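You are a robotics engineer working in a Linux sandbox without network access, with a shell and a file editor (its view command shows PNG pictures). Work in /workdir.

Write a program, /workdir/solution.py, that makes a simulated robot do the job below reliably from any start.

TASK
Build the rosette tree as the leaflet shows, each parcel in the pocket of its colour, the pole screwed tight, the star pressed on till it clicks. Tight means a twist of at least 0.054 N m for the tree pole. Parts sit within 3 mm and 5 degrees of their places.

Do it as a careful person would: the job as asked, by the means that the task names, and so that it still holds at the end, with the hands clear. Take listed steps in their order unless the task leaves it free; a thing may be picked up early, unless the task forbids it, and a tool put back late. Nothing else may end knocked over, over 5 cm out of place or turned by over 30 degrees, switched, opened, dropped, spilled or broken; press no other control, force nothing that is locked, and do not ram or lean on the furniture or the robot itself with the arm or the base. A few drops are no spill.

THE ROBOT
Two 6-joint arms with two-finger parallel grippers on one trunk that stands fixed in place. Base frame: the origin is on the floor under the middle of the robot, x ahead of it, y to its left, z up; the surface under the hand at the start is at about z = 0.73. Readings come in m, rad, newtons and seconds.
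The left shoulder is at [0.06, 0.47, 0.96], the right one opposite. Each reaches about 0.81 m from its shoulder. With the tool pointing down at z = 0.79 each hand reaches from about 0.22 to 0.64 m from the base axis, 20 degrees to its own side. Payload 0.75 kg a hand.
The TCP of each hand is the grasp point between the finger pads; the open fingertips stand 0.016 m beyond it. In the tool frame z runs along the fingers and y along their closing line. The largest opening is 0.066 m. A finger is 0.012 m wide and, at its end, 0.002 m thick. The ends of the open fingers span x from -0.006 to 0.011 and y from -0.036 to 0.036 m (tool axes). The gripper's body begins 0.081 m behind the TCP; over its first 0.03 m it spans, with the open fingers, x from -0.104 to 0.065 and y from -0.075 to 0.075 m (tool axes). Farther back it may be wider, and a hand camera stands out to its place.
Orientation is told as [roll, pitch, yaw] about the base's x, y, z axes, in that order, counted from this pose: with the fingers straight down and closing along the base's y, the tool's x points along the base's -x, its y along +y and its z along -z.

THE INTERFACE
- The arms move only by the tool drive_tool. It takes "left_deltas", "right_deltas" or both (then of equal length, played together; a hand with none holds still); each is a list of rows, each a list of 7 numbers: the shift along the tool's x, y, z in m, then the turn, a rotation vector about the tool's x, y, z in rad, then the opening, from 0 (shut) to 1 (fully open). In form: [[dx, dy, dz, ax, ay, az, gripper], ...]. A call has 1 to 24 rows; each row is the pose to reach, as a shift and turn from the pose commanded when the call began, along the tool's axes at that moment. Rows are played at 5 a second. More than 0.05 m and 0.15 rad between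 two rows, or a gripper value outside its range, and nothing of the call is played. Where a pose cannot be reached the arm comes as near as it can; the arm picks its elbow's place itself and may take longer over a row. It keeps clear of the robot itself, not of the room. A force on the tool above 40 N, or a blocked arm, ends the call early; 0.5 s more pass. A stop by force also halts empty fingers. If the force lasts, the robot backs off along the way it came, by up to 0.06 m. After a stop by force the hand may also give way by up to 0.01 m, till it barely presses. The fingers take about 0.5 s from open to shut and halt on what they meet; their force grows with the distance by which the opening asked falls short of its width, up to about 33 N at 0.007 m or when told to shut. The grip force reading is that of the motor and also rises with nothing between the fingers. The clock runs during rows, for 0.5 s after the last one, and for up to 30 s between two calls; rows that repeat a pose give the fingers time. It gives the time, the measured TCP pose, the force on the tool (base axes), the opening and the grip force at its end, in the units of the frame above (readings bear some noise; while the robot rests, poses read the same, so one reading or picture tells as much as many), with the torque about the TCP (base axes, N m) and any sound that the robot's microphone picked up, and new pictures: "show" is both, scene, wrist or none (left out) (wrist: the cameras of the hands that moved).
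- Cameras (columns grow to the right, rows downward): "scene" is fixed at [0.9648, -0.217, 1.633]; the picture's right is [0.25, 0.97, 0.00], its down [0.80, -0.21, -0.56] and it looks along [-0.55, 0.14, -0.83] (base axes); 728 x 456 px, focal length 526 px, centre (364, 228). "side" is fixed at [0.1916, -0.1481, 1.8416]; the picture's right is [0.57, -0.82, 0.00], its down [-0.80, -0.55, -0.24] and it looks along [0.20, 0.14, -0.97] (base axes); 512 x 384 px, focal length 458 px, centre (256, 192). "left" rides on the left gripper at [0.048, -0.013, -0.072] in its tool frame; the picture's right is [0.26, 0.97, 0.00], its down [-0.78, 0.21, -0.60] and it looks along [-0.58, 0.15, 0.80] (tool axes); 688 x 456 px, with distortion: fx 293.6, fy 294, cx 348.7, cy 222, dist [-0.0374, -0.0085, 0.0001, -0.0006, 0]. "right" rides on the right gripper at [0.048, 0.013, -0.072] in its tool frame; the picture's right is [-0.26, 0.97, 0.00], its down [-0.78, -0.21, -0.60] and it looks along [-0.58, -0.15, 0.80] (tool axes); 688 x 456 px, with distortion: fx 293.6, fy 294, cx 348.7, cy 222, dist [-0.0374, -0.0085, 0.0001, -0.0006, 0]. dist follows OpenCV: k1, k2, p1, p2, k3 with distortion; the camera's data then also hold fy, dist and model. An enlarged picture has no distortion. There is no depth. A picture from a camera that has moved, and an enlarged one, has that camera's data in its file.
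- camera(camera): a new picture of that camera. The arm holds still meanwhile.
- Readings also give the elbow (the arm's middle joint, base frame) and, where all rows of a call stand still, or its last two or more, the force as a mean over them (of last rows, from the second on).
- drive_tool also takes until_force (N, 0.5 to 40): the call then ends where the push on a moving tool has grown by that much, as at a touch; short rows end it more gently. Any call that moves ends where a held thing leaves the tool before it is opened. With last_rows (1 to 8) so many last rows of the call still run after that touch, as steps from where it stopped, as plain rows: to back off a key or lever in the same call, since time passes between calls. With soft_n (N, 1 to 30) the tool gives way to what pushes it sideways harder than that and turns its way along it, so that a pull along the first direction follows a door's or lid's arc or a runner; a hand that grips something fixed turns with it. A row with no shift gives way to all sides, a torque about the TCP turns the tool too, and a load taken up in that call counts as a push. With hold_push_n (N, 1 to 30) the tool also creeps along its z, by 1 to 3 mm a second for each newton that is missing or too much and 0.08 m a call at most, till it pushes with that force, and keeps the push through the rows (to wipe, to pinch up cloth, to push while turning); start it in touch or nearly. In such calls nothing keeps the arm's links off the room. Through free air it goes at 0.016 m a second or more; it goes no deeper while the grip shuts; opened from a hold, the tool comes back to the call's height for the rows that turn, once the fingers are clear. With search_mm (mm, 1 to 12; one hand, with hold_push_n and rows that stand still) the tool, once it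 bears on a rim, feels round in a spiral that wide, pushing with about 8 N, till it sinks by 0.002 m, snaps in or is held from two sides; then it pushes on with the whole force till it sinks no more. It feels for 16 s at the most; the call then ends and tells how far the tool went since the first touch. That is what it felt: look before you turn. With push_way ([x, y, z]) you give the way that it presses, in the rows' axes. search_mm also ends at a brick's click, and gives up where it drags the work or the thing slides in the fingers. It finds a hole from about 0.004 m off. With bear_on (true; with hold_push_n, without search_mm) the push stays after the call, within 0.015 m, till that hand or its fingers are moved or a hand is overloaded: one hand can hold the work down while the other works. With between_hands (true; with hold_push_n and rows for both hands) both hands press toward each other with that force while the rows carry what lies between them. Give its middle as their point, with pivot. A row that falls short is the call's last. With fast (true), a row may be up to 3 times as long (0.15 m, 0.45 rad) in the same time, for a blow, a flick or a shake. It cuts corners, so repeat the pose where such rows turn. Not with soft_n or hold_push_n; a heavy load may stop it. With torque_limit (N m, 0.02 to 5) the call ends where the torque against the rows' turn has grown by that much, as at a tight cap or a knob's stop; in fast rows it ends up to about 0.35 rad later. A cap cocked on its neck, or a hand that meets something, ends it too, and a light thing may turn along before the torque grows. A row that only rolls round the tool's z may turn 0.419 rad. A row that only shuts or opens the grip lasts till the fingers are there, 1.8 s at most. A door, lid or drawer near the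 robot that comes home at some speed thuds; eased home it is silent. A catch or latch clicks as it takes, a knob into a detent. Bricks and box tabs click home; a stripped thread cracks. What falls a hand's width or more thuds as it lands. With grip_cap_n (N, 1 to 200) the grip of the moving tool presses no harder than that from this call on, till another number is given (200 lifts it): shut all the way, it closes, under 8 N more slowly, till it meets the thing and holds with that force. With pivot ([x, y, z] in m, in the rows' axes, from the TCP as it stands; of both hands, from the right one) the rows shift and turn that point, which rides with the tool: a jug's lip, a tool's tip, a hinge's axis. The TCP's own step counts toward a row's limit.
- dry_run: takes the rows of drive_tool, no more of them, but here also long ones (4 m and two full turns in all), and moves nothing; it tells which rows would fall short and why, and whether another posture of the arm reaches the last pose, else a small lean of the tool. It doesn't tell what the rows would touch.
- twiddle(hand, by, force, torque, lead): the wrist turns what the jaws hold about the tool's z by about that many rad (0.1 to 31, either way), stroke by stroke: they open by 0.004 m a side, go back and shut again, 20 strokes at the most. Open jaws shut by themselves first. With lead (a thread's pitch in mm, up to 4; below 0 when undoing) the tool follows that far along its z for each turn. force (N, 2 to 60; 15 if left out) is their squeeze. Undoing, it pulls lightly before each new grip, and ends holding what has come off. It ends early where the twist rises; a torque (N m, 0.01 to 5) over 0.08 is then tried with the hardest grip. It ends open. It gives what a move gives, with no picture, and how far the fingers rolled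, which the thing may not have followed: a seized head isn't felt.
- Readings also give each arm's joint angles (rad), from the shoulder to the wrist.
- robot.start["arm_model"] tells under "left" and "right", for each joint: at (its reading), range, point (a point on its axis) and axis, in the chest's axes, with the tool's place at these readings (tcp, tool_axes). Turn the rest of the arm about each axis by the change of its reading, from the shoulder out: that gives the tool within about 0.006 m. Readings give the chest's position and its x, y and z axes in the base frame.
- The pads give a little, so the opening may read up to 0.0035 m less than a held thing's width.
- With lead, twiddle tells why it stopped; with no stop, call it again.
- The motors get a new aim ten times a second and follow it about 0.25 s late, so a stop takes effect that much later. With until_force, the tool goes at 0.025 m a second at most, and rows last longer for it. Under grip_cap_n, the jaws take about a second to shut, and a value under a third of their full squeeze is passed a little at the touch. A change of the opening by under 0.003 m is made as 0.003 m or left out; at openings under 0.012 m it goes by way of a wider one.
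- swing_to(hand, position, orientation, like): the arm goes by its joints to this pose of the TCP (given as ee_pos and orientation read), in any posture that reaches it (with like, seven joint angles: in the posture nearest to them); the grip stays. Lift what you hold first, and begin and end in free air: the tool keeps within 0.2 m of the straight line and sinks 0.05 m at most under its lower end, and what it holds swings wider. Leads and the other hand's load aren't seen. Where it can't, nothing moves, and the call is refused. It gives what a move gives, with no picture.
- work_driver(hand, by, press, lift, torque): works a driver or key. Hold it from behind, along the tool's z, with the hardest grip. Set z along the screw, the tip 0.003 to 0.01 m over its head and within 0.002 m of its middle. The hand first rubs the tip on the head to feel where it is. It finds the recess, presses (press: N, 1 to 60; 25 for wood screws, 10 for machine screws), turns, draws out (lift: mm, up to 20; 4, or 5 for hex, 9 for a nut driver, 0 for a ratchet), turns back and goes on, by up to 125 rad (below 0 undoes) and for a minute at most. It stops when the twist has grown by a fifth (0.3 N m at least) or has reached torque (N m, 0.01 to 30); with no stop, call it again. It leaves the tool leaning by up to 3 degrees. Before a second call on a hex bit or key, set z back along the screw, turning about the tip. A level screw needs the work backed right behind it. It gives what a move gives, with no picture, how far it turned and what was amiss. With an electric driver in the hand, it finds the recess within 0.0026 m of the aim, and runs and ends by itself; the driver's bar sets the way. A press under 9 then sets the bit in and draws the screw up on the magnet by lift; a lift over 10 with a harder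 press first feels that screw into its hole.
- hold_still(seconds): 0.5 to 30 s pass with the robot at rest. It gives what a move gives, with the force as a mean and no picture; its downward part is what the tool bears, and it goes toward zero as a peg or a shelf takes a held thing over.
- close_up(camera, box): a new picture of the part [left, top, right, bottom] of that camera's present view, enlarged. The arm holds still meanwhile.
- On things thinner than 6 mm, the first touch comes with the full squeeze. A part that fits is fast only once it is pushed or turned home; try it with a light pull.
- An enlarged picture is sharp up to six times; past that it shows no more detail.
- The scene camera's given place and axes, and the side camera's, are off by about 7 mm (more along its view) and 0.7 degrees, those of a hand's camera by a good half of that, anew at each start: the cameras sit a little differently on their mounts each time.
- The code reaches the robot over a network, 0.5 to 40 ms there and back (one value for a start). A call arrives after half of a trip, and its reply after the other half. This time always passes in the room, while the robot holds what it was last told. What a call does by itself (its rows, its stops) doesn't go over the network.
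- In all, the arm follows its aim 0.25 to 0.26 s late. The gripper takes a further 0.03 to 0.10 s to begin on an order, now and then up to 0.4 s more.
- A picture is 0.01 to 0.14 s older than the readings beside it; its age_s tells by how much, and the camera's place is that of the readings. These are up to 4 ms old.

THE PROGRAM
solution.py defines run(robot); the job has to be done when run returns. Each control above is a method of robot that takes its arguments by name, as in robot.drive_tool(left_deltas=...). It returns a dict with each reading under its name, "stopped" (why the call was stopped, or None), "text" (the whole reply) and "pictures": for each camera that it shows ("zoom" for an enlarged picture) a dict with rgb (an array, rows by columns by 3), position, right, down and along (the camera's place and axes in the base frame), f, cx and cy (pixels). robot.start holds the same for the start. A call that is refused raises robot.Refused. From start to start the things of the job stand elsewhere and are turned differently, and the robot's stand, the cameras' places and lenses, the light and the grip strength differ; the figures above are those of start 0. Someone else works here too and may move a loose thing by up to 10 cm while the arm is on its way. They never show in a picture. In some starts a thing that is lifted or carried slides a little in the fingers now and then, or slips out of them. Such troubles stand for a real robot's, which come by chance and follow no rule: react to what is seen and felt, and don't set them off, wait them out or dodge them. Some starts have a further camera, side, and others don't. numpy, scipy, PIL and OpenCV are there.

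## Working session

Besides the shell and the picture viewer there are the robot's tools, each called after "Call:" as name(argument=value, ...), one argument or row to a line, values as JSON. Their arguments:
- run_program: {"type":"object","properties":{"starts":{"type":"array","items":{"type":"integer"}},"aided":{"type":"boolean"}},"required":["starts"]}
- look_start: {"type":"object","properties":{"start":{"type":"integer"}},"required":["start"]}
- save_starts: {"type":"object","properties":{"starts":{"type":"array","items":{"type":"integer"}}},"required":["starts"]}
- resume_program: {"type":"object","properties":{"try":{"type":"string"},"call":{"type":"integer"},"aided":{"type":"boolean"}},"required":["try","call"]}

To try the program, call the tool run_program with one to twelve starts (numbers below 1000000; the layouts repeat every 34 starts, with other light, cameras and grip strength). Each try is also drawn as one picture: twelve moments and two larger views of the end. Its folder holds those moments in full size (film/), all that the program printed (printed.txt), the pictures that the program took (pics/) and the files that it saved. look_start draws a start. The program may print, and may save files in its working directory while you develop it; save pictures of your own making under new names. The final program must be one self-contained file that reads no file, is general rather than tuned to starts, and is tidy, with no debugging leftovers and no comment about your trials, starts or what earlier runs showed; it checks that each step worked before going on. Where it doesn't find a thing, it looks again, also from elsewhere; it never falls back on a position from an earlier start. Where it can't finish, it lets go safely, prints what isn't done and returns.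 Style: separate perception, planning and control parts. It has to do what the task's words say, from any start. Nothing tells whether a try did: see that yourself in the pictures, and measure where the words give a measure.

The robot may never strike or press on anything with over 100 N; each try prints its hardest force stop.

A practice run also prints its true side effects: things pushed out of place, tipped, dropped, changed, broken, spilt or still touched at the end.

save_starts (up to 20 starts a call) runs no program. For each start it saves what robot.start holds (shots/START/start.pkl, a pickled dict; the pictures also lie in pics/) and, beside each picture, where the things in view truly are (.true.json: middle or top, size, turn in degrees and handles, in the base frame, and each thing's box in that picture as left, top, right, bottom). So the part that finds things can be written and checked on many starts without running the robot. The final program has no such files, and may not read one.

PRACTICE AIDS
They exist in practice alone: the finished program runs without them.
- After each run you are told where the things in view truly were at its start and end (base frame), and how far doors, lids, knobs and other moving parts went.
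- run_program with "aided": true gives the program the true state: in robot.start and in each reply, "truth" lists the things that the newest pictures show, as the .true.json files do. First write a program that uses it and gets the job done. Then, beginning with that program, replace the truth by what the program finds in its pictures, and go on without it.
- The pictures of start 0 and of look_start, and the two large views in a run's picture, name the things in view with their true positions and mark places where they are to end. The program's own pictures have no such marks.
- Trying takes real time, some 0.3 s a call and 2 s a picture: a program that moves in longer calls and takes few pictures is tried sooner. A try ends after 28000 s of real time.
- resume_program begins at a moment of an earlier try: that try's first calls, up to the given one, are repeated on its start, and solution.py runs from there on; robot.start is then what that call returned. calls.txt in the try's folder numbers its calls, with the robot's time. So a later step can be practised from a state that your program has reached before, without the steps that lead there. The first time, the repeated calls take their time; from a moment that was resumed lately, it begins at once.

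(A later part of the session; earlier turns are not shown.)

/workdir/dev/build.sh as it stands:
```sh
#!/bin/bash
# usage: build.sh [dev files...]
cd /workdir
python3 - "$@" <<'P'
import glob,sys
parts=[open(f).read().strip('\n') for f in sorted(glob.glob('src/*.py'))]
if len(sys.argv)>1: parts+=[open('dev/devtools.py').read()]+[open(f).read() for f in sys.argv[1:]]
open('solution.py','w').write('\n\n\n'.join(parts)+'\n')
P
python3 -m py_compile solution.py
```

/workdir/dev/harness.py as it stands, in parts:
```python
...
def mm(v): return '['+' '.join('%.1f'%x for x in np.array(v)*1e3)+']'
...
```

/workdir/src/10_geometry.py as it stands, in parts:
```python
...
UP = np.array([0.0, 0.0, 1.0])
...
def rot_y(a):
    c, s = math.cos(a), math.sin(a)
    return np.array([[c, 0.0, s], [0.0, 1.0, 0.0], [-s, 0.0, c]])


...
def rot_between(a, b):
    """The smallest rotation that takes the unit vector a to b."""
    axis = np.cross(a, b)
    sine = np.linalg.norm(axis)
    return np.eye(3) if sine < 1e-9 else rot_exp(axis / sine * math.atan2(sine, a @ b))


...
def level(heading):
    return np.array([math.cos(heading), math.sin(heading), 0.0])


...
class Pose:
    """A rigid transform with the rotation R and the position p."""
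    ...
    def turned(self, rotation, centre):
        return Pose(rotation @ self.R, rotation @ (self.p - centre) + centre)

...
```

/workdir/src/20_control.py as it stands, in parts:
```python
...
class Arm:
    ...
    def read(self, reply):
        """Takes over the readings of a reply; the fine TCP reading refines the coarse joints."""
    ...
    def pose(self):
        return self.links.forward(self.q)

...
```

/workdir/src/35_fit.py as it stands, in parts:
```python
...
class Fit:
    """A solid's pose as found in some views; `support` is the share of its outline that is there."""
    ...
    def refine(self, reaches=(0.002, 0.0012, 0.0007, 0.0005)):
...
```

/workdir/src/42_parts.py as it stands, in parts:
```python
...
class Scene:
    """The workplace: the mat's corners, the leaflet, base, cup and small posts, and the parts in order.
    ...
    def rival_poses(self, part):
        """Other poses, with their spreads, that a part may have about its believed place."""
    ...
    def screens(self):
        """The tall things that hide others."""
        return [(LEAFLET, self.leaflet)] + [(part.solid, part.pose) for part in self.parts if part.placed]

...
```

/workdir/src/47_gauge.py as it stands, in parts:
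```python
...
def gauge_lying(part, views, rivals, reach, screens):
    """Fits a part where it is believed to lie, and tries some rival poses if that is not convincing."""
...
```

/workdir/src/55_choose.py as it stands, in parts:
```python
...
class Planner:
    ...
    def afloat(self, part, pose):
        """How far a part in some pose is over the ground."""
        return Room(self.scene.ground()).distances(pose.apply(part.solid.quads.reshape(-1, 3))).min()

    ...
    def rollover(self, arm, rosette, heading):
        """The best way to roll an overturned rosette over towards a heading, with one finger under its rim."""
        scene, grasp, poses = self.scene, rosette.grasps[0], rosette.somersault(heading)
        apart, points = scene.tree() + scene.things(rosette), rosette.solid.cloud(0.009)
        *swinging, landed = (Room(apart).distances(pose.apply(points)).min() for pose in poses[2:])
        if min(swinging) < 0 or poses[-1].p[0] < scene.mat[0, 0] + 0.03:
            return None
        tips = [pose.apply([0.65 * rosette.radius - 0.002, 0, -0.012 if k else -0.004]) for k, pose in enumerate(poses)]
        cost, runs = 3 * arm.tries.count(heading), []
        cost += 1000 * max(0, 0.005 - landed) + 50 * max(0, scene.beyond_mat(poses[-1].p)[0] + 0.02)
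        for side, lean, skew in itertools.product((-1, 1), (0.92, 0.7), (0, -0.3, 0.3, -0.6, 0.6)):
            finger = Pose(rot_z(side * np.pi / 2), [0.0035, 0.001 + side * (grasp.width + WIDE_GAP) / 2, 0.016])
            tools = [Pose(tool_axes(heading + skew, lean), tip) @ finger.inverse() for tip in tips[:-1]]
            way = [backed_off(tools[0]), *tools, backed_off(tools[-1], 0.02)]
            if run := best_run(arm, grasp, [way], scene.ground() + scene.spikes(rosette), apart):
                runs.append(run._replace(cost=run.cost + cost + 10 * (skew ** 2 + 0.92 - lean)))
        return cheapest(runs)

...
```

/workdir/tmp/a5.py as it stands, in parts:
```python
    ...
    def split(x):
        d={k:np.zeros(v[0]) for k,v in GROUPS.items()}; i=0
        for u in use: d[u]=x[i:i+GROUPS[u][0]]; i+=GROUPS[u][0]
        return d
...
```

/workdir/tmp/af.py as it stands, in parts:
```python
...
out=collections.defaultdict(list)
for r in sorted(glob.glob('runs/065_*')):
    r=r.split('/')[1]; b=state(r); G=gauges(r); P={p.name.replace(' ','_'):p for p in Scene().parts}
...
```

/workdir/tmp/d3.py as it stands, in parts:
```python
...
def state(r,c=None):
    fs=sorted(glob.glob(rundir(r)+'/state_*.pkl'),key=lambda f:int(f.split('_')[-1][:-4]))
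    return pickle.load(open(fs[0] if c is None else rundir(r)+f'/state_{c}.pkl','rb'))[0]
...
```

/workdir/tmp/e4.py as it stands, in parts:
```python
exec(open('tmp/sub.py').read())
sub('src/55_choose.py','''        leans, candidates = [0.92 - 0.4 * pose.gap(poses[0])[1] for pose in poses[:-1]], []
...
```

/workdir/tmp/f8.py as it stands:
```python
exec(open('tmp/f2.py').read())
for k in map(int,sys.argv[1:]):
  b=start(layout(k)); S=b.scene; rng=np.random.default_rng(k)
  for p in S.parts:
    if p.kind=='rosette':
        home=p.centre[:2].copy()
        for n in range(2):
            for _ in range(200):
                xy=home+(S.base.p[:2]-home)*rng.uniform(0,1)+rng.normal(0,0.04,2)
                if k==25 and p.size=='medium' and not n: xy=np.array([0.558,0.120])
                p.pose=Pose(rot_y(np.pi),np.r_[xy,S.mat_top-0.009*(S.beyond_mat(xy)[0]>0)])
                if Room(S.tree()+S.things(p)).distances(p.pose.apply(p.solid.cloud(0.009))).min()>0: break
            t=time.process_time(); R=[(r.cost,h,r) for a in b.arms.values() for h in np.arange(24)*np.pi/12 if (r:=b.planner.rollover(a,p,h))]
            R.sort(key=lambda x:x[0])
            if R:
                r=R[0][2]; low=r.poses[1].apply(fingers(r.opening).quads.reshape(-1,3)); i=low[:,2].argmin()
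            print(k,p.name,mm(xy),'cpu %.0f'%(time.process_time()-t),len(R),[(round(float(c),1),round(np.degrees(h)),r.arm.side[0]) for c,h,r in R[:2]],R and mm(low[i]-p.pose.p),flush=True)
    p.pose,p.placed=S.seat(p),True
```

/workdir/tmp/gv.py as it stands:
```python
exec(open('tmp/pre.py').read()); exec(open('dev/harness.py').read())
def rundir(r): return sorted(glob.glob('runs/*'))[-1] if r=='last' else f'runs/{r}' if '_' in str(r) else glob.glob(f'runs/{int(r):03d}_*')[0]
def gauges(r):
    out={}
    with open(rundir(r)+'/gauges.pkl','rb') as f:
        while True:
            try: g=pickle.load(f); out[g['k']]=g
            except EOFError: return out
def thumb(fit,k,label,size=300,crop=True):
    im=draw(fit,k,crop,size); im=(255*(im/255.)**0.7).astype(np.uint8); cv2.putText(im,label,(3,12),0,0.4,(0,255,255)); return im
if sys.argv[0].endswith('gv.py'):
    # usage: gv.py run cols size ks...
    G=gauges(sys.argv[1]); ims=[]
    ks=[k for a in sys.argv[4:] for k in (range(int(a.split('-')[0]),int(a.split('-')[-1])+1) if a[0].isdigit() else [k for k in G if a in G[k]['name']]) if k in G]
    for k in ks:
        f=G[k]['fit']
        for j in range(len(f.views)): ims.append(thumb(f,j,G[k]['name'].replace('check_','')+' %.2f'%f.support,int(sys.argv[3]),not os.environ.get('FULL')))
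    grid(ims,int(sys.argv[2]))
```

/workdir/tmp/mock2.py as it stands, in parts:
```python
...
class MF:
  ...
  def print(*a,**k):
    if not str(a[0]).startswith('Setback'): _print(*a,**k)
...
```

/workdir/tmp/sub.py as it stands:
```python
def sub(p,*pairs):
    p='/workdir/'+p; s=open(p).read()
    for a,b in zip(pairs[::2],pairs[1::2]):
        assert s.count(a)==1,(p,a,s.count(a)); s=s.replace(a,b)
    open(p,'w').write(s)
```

```bash
cd /workdir && cat tmp/af2.py; sed -n 1,60p src/47_gauge.py
```

```text
exec(open('tmp/d3.py').read())
def old(radius,foot):
    hull = [(0, -15), (radius, -foot), (radius, 5.4 - foot), (11.1, -11.7)]
    return Solid(lathe(hull + [(11, -11.6), (11, 0)] + BORE + [(5.55, -14)], [None] * 4 + ["wood"] * 2 + ["bore"] * 2))
P={p.name.replace(' ','_'):p for p in Scene().parts}
for r in ('067_start8','065_start30'):
    G=gauges(r); row=[]
    for g in G.values():
        n=g['name'].split()[-1]
        if g['f']=='gauge_lying' and 'rosette' in n:
            f=g['fit']; p=P[n]; R=p.pleats[0]; o=old(R,24-0.6*(68-R)/7.2)
            a,c=[Fit(s,f.views,f.pose,f.spread,screens=f.screens[0][:-1]).refine() for s in (o,p.solid)]
            row.append('%.2f/%.2f(%d/%d)'%(a.support,c.support,*[sum(len(e.pixels) for e in x.edges()) for x in (a,c)]))
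    print(r,*row)
# =============================================================================================
# Perception: measuring things from close by
# =============================================================================================

def sight_axes(view, point):
    """The line of sight to a point, and the level and the rising direction square to it."""
    ray = unit(point - view.pose.p)
    side = unit(np.cross(UP, ray))
    return np.array([ray, side, np.cross(ray, side)])


def gauge(solid, views, pose, spread, reach, screens=()):
    """Fits a solid to close views, seeking it across the first line of sight and then along it."""
    ray, side, rise = sight_axes(views[0], pose.apply(solid.middle))
    steep = ray[2] < -0.35
    axes = np.array([side, np.cross(side, UP) if steep else rise])
    fits = [Fit(solid, views, pose, spread, screens=screens).refine()]
    for radii in ([reach], [0.003], [reach, 0.004]):
        fit = Fit(solid, views[:1], pose, spread, screens=screens)
        for radius in radii:
            fit.search(radius, radius / 8, axes).refine()
        if len(views) > 1:
            fit = Fit(solid, views, fit.pose, spread, screens=screens)
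            fit.search(0.006, 0.0007, np.array([ray, side])).refine()
        fits.append(fit)
    return max(fits, key=lambda fit: fit.support - 0.15 * (pose.gap(fit.pose)[0] / reach) ** 2)


def gauge_lying(part, views, rivals, reach, screens):
    """Fits a part where it is believed to lie, and tries some rival poses if that is not convincing."""
    fit = gauge(part.solid, views, part.pose, part.spread, reach, screens)
    if fit.support > part.sure + 0.2:
        return fit
    rival = best_fit(part.solid, views, rivals, 1.4 * reach, screens)
    return clearly_better(fit, gauge(part.solid, views, rival.pose, rival.spread, 0.004, screens), 0.06)


def tinted_share(part, fit, casts):
    """The share of a fitted part's surface that has its colour, in the view in which that is least."""
    points, normals = part.solid.scatter(400, np.random.default_rng(0))
    points, shares = fit.pose.apply(points + 0.0003 * normals), []
    for view, screens in zip(fit.views, fit.screens):
        pixels = view.project(points)[in_sight(view, points, [*screens, (part.solid, fit.pose)])]
        if len(pixels) >= 10:
            colours = Colours(np.log(sample(view.blurred(1), pixels[None]) + 6.0) - casts[view.side])
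            shares.append(colours.hue(part.colour).mean())
    return min(shares, default=0)


def bearings(view, solid, pose, least, screens):
    """How a view has to be moved to agree with a solid whose pose is taken as known."""
    fit = gauge(solid, [view], pose, [0.004] * 3 + [0.012] * 3, 0.014, screens)
    if fit.support < 0.6:
        shifts = np.mgrid[-8:9:2, -4:5:2].reshape(2, -1).T @ sight_axes(view, pose.p)[1:] / 1000
        rivals = [Fit(solid, [view], pose.shifted(shift), fit.spread, screens=screens).refine() for shift in shifts]
        fit = clearly_better(fit, max(rivals, key=lambda rival: rival.support), 0.06)
    if fit.support < least:
        raise Trouble("the watching hand does not find its bearings")
    return pose @ fit.pose.inverse()
```

```bash
cd /workdir && cat tmp/d3.py | head -30; sed -n 78,100p src/60_crew.py; grep -n "def afloat" -A14 src/*.py; grep -n "def rival_poses" -A16 src/*.py; sed -n 1,20p tmp/f11.py
```

```text
exec(open('tmp/gv.py').read())
def state(r,c=None):
    fs=sorted(glob.glob(rundir(r)+'/state_*.pkl'),key=lambda f:int(f.split('_')[-1][:-4]))
    return pickle.load(open(fs[0] if c is None else rundir(r)+f'/state_{c}.pkl','rb'))[0]
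def refind(r,c,verbose=()):
    b=state(r); V=pickle.load(open(rundir(r)+f'/survey_{c}.pkl','rb'))
    for v in V: v.screens=[(fingers(v.width),v.tool)]
    S=Scene(); S.leaflet,S.mat,S.base=b.scene.leaflet,b.scene.mat,b.scene.base
    F=Finder(S,V,b.casts,0); F.tried=[]
    bf=globals()['best_fit']
    def spy(solid,views,guesses,*a,**k):
        f=bf(solid,views,guesses,*a,**k); part=sys._getframe(1).f_locals.get('part')
        if part: F.tried.append((part.name,f,guesses[0][0].p))
        return f
    globals()['best_fit']=spy
    try: F.find_parts(S.parts)
    finally: globals()['best_fit']=bf
    return S,F
def topimg(T):
    l=T.light; im=np.dstack([l+T.tint.imag-(T.tint.real+T.tint.imag)/3,l-(T.tint.real+T.tint.imag)/3,l+T.tint.real-(T.tint.real+T.tint.imag)/3])
    return np.clip(170*np.exp(0.7*im),0,255).astype(np.uint8)
if sys.argv[0].endswith('d3.py'):
    ims=[]
    for a in sys.argv[1:]:
        r,c=a.split('@'); S,F=refind(r,c)
        print(a,'missing',[p.name for p in S.parts if not p.pose]); print('  ',' '.join('%s%s:%.2f%s'%(n.split()[0][:3],n.split()[-1][:2],f.support,'' if f.support>0.5 else '@'+mm(f.pose.p)) for n,f,_ in F.tried))
        for p in S.parts:
            if not p.pose:
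                L,least=F.likeness(p); print('  peaks',p.name,[(mm(xy),round(float(L[tuple(TopView.cell(xy))]),2)) for _,xy in F.peaks(L,0.05,4)],least)
        ims.append(topimg(F.low)[50:560,100:1130])

    # ----- taking and letting go

    def check_lying(self, part, views, reach):
        """Brings a lying part's pose up to date from close pictures.

        A rosette's hub looks alike at both ends, so its height has to tell which way up it is.
        """
        def unlikeliness(pose):
            return abs(self.planner.afloat(part, pose)) + 0.003 * (pose.R[2, 2] * part.pose.R[2, 2] < 0)

        screens = [*self.scene.others(part), (BASE, self.scene.base)]
        fit = gauge_lying(part, views, self.scene.rival_poses(part), reach, screens)
        if part.kind == "rosette":
            fit.pose = min(fit.pose, fit.pose @ Pose(rot_y(np.pi), part.tip), key=unlikeliness)
        if fit.support < part.sure or tinted_share(part, fit, self.casts) < part.tinted:
            self.scene.refuted.append(part.centre[:2])
            part.pose = None
            raise Missing(f"the {part.name} does not lie as it was seen")
        part.pose, part.spread = min(part.alike(fit.pose), key=lambda pose: pose.gap(part.pose)[1]), fit.spread

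    def check_held(self, arm, radius=0.02):
        """Brings the held part's pose in the hand up to date; gives the picture."""
src/55_choose.py:52:    def afloat(self, part, pose):
src/55_choose.py-53-        """How far a part in some pose is over the ground."""
src/55_choose.py-54-        return Room(self.scene.ground()).distances(pose.apply(part.solid.quads.reshape(-1, 3))).min()
src/55_choose.py-55-
src/55_choose.py-56-    def take(self, arm, part, grasp, lying):
src/55_choose.py-57-        """The best way to a part that lies, or is to lie, in some pose: from above, or from behind if it towers."""
src/55_choose.py-58-        scene, tools = self.scene, [pose @ grasp.pose for pose in part.alike(lying)]
src/55_choose.py-59-        if part.kind in ("pole", "star") and lying.R[2, 2] > 0.7:
src/55_choose.py-60-            candidates = [[backed_off(tool), tool.shifted(UP * HOVER), tool] for tool in tools]
src/55_choose.py-61-        else:
src/55_choose.py-62-            candidates = [[tool.shifted(UP * HOVER * share) for share in (1, 0.35, 0)] for tool in tools]
src/55_choose.py-63-        afloat = np.clip(self.afloat(part, lying), -0.01, 0.003)
src/55_choose.py-64-        ground = [(frame.shifted(afloat * UP), shape) for frame, shape in scene.ground()]
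src/55_choose.py-65-        near, apart = ground + part.blocks_at(lying) + scene.spikes(part), scene.tree() + scene.things(part)
src/55_choose.py-66-        best, least = None, grasp.cost + 2 * max(0, arm.tries.count(grasp) - 1)
src/42_parts.py:255:    def rival_poses(self, part):
src/42_parts.py-256-        """Other poses, with their spreads, that a part may have about its believed place."""
src/42_parts.py-257-        if self.pole.placed and np.linalg.norm(part.pose.apply(part.tip) - self.pole.pose.p) < 0.018:
src/42_parts.py-258-            return self.cocked_poses(part)
src/42_parts.py-259-        spread = np.maximum(part.spread, [0.003] * 3 + [0.06] * 3)
src/42_parts.py-260-        rivals = [(pose, spread) for pose in [part.pose, *part.tipped(part.pose)]]
src/42_parts.py-261-        rivals += self.resting_poses(part, part.centre[:2], part.rests + part.falls)
src/42_parts.py-262-        return [(pose.shifted(rise * UP), spread) for pose, spread in rivals for rise in (0, -0.005, 0.005)]
src/42_parts.py-263-
src/42_parts.py-264-    def seat(self, part):
src/42_parts.py-265-        """The pose in which a part that is due belongs. The far pockets are filled first, while the way is free."""
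src/42_parts.py-266-        if part.kind == "parcel":
src/42_parts.py-267-            pockets = [self.base @ Pose(None, floor + UP * part.height)
src/42_parts.py-268-                       for colour, floor in POCKETS if colour == part.colour]
src/42_parts.py-269-            filled = sum(other.placed for other in self.parts if other.name == part.name)
src/42_parts.py-270-            return sorted(pockets, key=lambda pocket: -pocket.p[0])[filled]
src/42_parts.py-271-        grown = sum(other.height for other in self.parts[self.parts.index(self.pole) + 1:] if other.placed)
exec(open('tmp/d3.py').read())
r='068_start8'; print(sorted(os.listdir(rundir(r))))
for c in (265,449):
    b=state(r,c); V=pickle.load(open(rundir(r)+f'/survey_{c}.pkl','rb'))
    for p in b.todo: p.pose=None
    b.scene.refuted=[]
    Finder(b.scene,V,b.casts,1).find_parts(b.todo)
    for p in b.todo: print(c,p.name,p.pose and (mm(p.centre),round(p.pose.R[2,2],2),round(1e3*b.planner.afloat(p,p.pose),1)))
```

```bash
cd /workdir && cat > tmp/g1.py <<'E'
exec(open('tmp/d3.py').read())
r='069_start8'; b=state(r,391); p=b.todo[1]; G=gauges(r); f=G[11]['fit']
for a in b.arms.values(): a.robot=None
print(mm(p.pose.p),p.pose.R[:,2].round(2),mm(f.pose.p),f.pose.R[:,2].round(2),b.scene.mat)
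R=sorted([(r.cost,h,a.side) for a in b.arms.values() for h in np.arange(24)*np.pi/12 if (r:=b.planner.rollover(a,p,h))])
print([(round(float(c),1),round(np.degrees(h)),s) for c,h,s in R])
E
cat > tmp/g2.py <<'E'
exec(open('tmp/d3.py').read())
P={p.name.replace(' ','_'):p for p in Scene().parts}
for d in sorted(glob.glob('runs/065_*')):
    r=d.split('/')[-1]; G=gauges(r); b=state(r); row=[]
    for g in G.values():
        n=g['name'].split()[-1]
        if g['f']=='gauge_lying' and 'rosette' in n:
            f=g['fit']; p=P[n]; p.pose=g['pose']; p.spread=f.spread
            sup=Fit(p.solid,f.views,f.pose,f.spread,screens=f.screens[0][:-1]).refine()
            if sup.support<=p.sure+0.22: sup=gauge_lying(p,f.views,b.scene.rival_poses(p),0.012,f.screens[0][:-1]); t='*'
            else: t=''
            a,c=b.planner.afloat(p,sup.pose),b.planner.afloat(p,sup.pose@Pose(rot_y(np.pi),p.tip))
            if t or abs(a)>0.0025 or abs(c)<0.004: row.append('%s%s sup%.2f up%.1f %.1f/%.1f'%(t,n[:4],sup.support,sup.pose.R[2,2],a*1e3,c*1e3))
    print(r,*row,flush=True)
E
export OMP_NUM_THREADS=1; (timeout 100 python3 tmp/g2.py > tmp/g2.out 2>&1 &) ; python3 tmp/g1.py; sleep 20; cat tmp/g2.out
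```

```text
[433.4 -363.6 733.0] [ 0.07  0.43 -0.9 ] [434.0 -362.9 732.6] [ 0.06  0.44 -0.9 ] [[ 0.2965 -0.3545]
 [ 0.8455  0.3365]]
[(0.1, 135, 'right'), (0.1, 30, 'right'), (0.2, 45, 'right'), (0.2, 60, 'right'), (0.4, 15, 'right'), (0.4, 150, 'right'), (1.6, 0, 'right'), (1.6, 165, 'right'), (2.8, 345, 'right'), (3.1, 75, 'right'), (3.8, 330, 'right'), (3.9, 180, 'right'), (4.1, 120, 'right'), (4.7, 315, 'right'), (5.2, 195, 'right'), (6.1, 210, 'right'), (6.3, 300, 'right'), (6.9, 225, 'right'), (7.3, 105, 'right'), (7.6, 240, 'right'), (7.9, 255, 'right'), (8.0, 285, 'right'), (8.1, 270, 'right'), (8.9, 90, 'right')]
065_start205 gian sup0.69 up1.0 62.0/72.3 *huge sup0.39 up1.0 0.3/9.1 *huge sup0.48 up1.0 -0.5/8.7 huge sup0.75 up1.0 86.9/96.1 larg sup0.72 up1.0 113.1/121.4 medi sup0.69 up1.0 138.3/145.9 smal sup0.73 up1.0 164.5/171.3 litt sup0.68 up1.0 -2.8/3.4 litt sup0.90 up1.0 189.5/196.0 *tiny sup0.47 up1.0 -0.6/4.8 *tiny sup0.50 up1.0 -0.4/5.0 tiny sup0.61 up1.0 215.0/220.4
065_start209 *gian sup0.52 up1.0 0.7/9.7 gian sup0.77 up1.0 62.1/71.8 huge sup0.70 up1.0 88.1/97.4 larg sup0.74 up1.0 114.1/122.2 *medi sup0.48 up1.0 -0.6/6.6 *medi sup0.49 up1.0 0.1/7.3 medi sup0.69 up1.0 138.7/146.2 smal sup0.73 up1.0 165.1/171.8 litt sup0.69 up1.0 189.6/195.7 tiny sup0.73 up1.0 215.5/221.0
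```

```bash
cd /workdir && grep -n "^def \|    def " src/10_geometry.py; sed -n 150,184p src/42_parts.py; cat tmp/g2.out | sed -E 's/ [a-z]+ sup[0-9.]+ up1.0 [0-9]{2,3}\.[0-9]\/[0-9.]+//g'
```

```text
9:def unit(v):
13:def wrap(angle, period=2 * np.pi):
17:def rot_z(a):
22:def rot_y(a):
27:def rot_exp(vector):
31:def rot_log(matrix):
35:def rot_between(a, b):
42:def angle_between(a, b):
46:def level(heading):
50:def tool_axes(heading, lean):
58:    def __init__(self, R=None, p=(0.0, 0.0, 0.0)):
62:    def __matmul__(self, other):
65:    def inverse(self):
68:    def apply(self, points):
71:    def shifted(self, shift):
74:    def turned(self, rotation, centre):
77:    def gap(self, other):
82:    def towards(self, other, part):
92:    def __init__(self, model, chest):
104:    def from_readings(self, angles):
107:    def to_readings(self, q):
110:    def within_limits(self, q):
113:    def chain(self, q):
124:    def forward(self, q):
127:    def jacobian(self, q):
132:    def inverse(self, pose, near=None):


class Rosette(Part):
    kind, middle, height, squeeze, shows_tilt = "rosette", -0.017, 0.015, 1, False
    grasps, strides, entered, falls = tip_grasps(5.8), (0.003,), 0.0105, [(rot_y(np.pi), 0.017)]

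    def __init__(self, rank):
        radius, foot = 68 - 7.2 * rank, 24 - 0.6 * rank
        colour, self.sure, self.tinted = [("green", 0.38, 0.1), ("cream", 0.29, 0.35)][rank % 2]
        self.pleats = radius, 24.6 - 0.75 * rank, 27 - 3 * rank // 2
        self.size = ["giant", "huge", "large", "medium", "small", "little", "tiny"][rank]
        self.solid, self.blocks = rosette_solid(radius, foot), [drum(11, -15, 0), drum(radius, -foot, -11)]
        self.radius, self.rests = radius / 1000, [(np.eye(3), foot / 1000 + self.middle)]
        super().__init__(colour)

    @property
    def coloured(self):
        radius, foot, _ = self.pleats
        return Solid(lathe([(radius, -foot), (radius, 5.4 - foot)], ["card"]))

    def gripped(self, width, phase=None):
        solid = self.solid if phase is None else pleated_solid(*self.pleats, phase)
        return solid.squashed(np.interp(width, [0.015, 0.018, 0.021], [0.75, 0.905, 0.95]))

    def somersault(self, heading):
        """The poses that it takes from upside down to upright as it is rolled over its hub's edge and its rim."""
        radius, foot, _ = self.pleats
        first, poses = math.atan2(foot - 5.5, radius - 11), [Pose(rot_z(heading) @ rot_y(np.pi), self.pose.p)]
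        hinges = [(11, 0, first)] + [(radius, foot - 5.5, (np.pi / 2 - first) / 3)] * 3
        for out, down, angle in hinges + [(radius, foot, angle) for angle in (0.25, 0.25, np.pi / 2 - 0.5)]:
            poses.append(poses[-1] @ Pose().turned(rot_y(angle), np.array([out, 0, down]) / -1000))
        return poses


class Star(Part):
065_start205 *huge sup0.39 up1.0 0.3/9.1 *huge sup0.48 up1.0 -0.5/8.7 litt sup0.68 up1.0 -2.8/3.4 *tiny sup0.47 up1.0 -0.6/4.8 *tiny sup0.50 up1.0 -0.4/5.0
065_start209 *gian sup0.52 up1.0 0.7/9.7 *medi sup0.48 up1.0 -0.6/6.6 *medi sup0.49 up1.0 0.1/7.3
065_start210 *gian sup0.60 up1.0 1.2/10.4 *huge sup0.41 up1.0 -3.0/6.3 *huge sup0.45 up1.0 -3.5/6.2 *smal sup0.49 up1.0 -1.8/4.8 *litt sup0.51 up1.0 -2.9/3.1 *tiny sup0.60 up1.0 -1.4/4.0
```

```bash
cd /workdir && pkill -f g2.py; cat > tmp/e1.py <<'E'
exec(open('tmp/sub.py').read())
sub('src/42_parts.py', """np.array([out, 0, down]) / -1000))
        return poses
""", """np.array([out, 0, down]) / -1000))
        return [poses[0].turned(rot_between(-UP, self.pose.R[:, 2]), self.pose.p), *poses[1:]]
""")
E
python3 tmp/e1.py; sed -n 33,42p src/10_geometry.py; sed -n 74,77p src/10_geometry.py; head -8 tmp/gv.py; dev/build.sh dev/harness.py; export OMP_NUM_THREADS=1; (timeout 60 python3 tmp/f8.py 25 > tmp/f8.out 2>&1 &) ; python3 tmp/g1.py; sleep 15; cat tmp/f8.out
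```

```text
def rot_between(a, b):
    """The smallest rotation that takes the unit vector a to b."""
    axis = np.cross(a, b)
    sine = np.linalg.norm(axis)
    return np.eye(3) if sine < 1e-9 else rot_exp(axis / sine * math.atan2(sine, a @ b))


def angle_between(a, b):
    def turned(self, rotation, centre):
        return Pose(rotation @ self.R, rotation @ (self.p - centre) + centre)

    def gap(self, other):
exec(open('tmp/pre.py').read()); exec(open('dev/harness.py').read())
def rundir(r): return sorted(glob.glob('runs/*'))[-1] if r=='last' else f'runs/{r}' if '_' in str(r) else glob.glob(f'runs/{int(r):03d}_*')[0]
def gauges(r):
    out={}
    with open(rundir(r)+'/gauges.pkl','rb') as f:
        while True:
            try: g=pickle.load(f); out[g['k']]=g
            except EOFError: return out
[433.4 -363.6 733.0] [ 0.07  0.43 -0.9 ] [434.0 -362.9 732.6] [ 0.06  0.44 -0.9 ] [[ 0.2965 -0.3545]
 [ 0.8455  0.3365]]
[(0.1, 135, 'right'), (0.1, 30, 'right'), (0.2, 45, 'right'), (0.2, 60, 'right'), (0.4, 15, 'right'), (0.5, 150, 'right'), (1.6, 165, 'right'), (1.6, 0, 'right'), (2.8, 345, 'right'), (3.8, 330, 'right'), (3.9, 180, 'right'), (4.1, 120, 'right'), (4.7, 315, 'right'), (5.1, 195, 'right'), (5.9, 255, 'right'), (6.1, 210, 'right'), (6.3, 300, 'right'), (6.4, 240, 'right'), (6.9, 225, 'right'), (7.3, 270, 'right'), (7.3, 105, 'right'), (8.0, 285, 'right')]
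25 giant green rosette [623.8 191.2] cpu 2 5 [(21.5, 285, 'l'), (26.8, 60, 'l')] [-15.4 38.8 2.5]
25 giant green rosette [612.4 195.2] cpu 3 10 [(21.7, 285, 'l'), (40.2, 60, 'l')] [-16.0 40.1 2.5]
25 huge cream rosette [649.4 -238.1] cpu 2 5 [(6.9, 315, 'r'), (7.8, 300, 'r')] [-29.8 22.5 2.7]
25 huge cream rosette [686.9 -277.7] cpu 2 4 [(9.9, 330, 'r'), (10.5, 300, 'r')] [-32.9 13.9 2.5]
25 large green rosette [568.8 -199.2] cpu 5 15 [(8.7, 135, 'r'), (9.7, 330, 'r')] [28.1 -23.3 2.7]
25 large green rosette [573.3 -155.0] cpu 3 5 [(10.7, 315, 'r'), (20.6, 30, 'r')] [-24.9 18.3 2.5]
25 medium cream rosette [558.0 120.0] cpu 3 5 [(0.6, 15, 'l'), (1.1, 30, 'l')] [-26.7 -12.1 2.5]
25 medium cream rosette [610.3 101.3] cpu 2 3 [(39.7, 345, 'l'), (40.9, 0, 'l')] [-29.1 2.8 2.5]
```

```bash
cd /workdir && pkill -f f8.py; cat > tmp/e1.py <<'E'
exec(open('tmp/sub.py').read())
sub('src/55_choose.py', """        cost, runs = 3 * arm.tries.count(heading), []
""", """        uphill = rosette.pose.R[:, 2] @ level(heading)
        cost, runs = 3 * arm.tries.count(heading) + 30 * max(0, uphill), []
""")
E
python3 tmp/e1.py; sed -n 46,48p src/10_geometry.py; dev/build.sh dev/harness.py; export OMP_NUM_THREADS=1; (timeout 130 python3 tmp/mock2.py L8 > tmp/m.out 2>&1 &) ; python3 tmp/g1.py; cat tmp/pre.py | head -12; awk 'length>120{print FILENAME": "FNR}' src/*; python3 -m pyflakes --version; ls tmp/*unus* dev 2>/dev/null
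```

```text
def level(heading):
    return np.array([math.cos(heading), math.sin(heading), 0.0])

[433.4 -363.6 733.0] [ 0.07  0.43 -0.9 ] [434.0 -362.9 732.6] [ 0.06  0.44 -0.9 ] [[ 0.2965 -0.3545]
 [ 0.8455  0.3365]]
[(2.8, 345, 'right'), (2.8, 165, 'right'), (3.8, 0, 'right'), (3.8, 330, 'right'), (3.9, 180, 'right'), (4.7, 315, 'right'), (5.0, 150, 'right'), (5.1, 195, 'right'), (5.8, 15, 'right'), (5.9, 255, 'right'), (6.1, 210, 'right'), (6.3, 300, 'right'), (6.4, 240, 'right'), (6.9, 225, 'right'), (7.3, 270, 'right'), (7.6, 135, 'right'), (8.0, 285, 'right'), (8.4, 30, 'right'), (10.8, 45, 'right'), (12.4, 60, 'right'), (14.1, 120, 'right'), (19.1, 105, 'right')]
import glob
for f in sorted(glob.glob('/workdir/src/*.py')): exec(open(f).read())
exec(open('/workdir/dev/devtools.py').read())
exec(open('/workdir/dev/plot.py').read())
import json
class FakeRobot:
    def __init__(s,i): s.start=pickle.load(open(f'/workdir/shots/{i}/start.pkl','rb'))
def ortho(v,origin,ex,ey,xr,yr,s=4000,step=0.01,gain=1.0,grid_on=True):
    xs=np.arange(xr[0],xr[1],1/s); ys=np.arange(yr[0],yr[1],1/s)
    P=np.array(origin)+xs[None,:,None]*np.array(ex)+ys[:,None,None]*np.array(ey)
    px=v.project(P).astype(np.float32)
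    im=cv2.remap(v.rgb[...,::-1],px[...,0],px[...,1],cv2.INTER_CUBIC)
dev:
ba0.py
base0.py
build.sh
devtools.py
drops.py
e1.py
e10.py
e11.py
e12.py
e13.py
e14.py
e15.py
e16.py
e17.py
e2.py
e3.py
e4.py
e5.py
e6.py
e7.py
e8.py
e9.py
exp1.py
exp2.py
flips.py
harness.py
ik0.py
kin0.py
plot.py
resume.sh
s1.py
s2.py
slips.py
t1.py
t2.py
x5.py
python3.13: No module named pyflakes
```

```bash
cd /workdir && sed -i 's/30 \* max(0, uphill)/20 * uphill/' src/55_choose.py && dev/build.sh && python3 - <<'E'
import ast,re,collections
src=open('solution.py').read(); T=ast.parse(src)
words=collections.Counter(re.findall(r'[A-Za-z_]\w*',src))
names=set()
for n in ast.walk(T):
    if isinstance(n,(ast.FunctionDef,ast.ClassDef)): names.add(n.name)
    elif isinstance(n,ast.Name) and isinstance(n.ctx,ast.Store): names.add(n.id)
    elif isinstance(n,ast.Attribute) and isinstance(n.ctx,ast.Store): names.add(n.attr)
    elif isinstance(n,ast.alias): names.add((n.asname or n.name).split('.')[0])
print('once:',[n for n in names if words[n]<2])
for f in ast.walk(T):
    if isinstance(f,ast.FunctionDef):
        st={n.id for n in ast.walk(f) if isinstance(n,ast.Name) and isinstance(n.ctx,ast.Store)}|{a.arg for a in f.args.args}
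        ld={n.id for n in ast.walk(f) if isinstance(n,ast.Name) and isinstance(n.ctx,ast.Load)}
        if st-ld-{'_','self'}: print(f.name,st-ld-{'_','self'})
print(len(src.splitlines()),max(map(len,src.splitlines())))
E
grep -n -i "open(\|pickle\|truth\|trial\|start [0-9]\|debug\|layout" solution.py; sleep 45; tail -5 tmp/m.out
```

```text
once: ['__matmul__']
gripped {'phase', 'width'}
2913 120
```

```bash
cd /workdir && while pgrep -f mock2.py >/dev/null; do sleep 2; done; tail -3 tmp/m.out | cut -c1-600; cp -r src src_bak_070; dev/build.sh; tail -8 solution.py
```

```text
The pole is screwed in with about 0.125 N m.
L8 base [522.  -7.] left 0 cpu 110 blup:R22*


def run(robot):
    builder = Builder(robot)
    trouble = builder.build()
    builder.finish()
    left = [part.name for part in builder.scene.loose()]
    print(f"Not done ({trouble}); not in place: {', '.join(left)}" if left else "The tree is built.")
```

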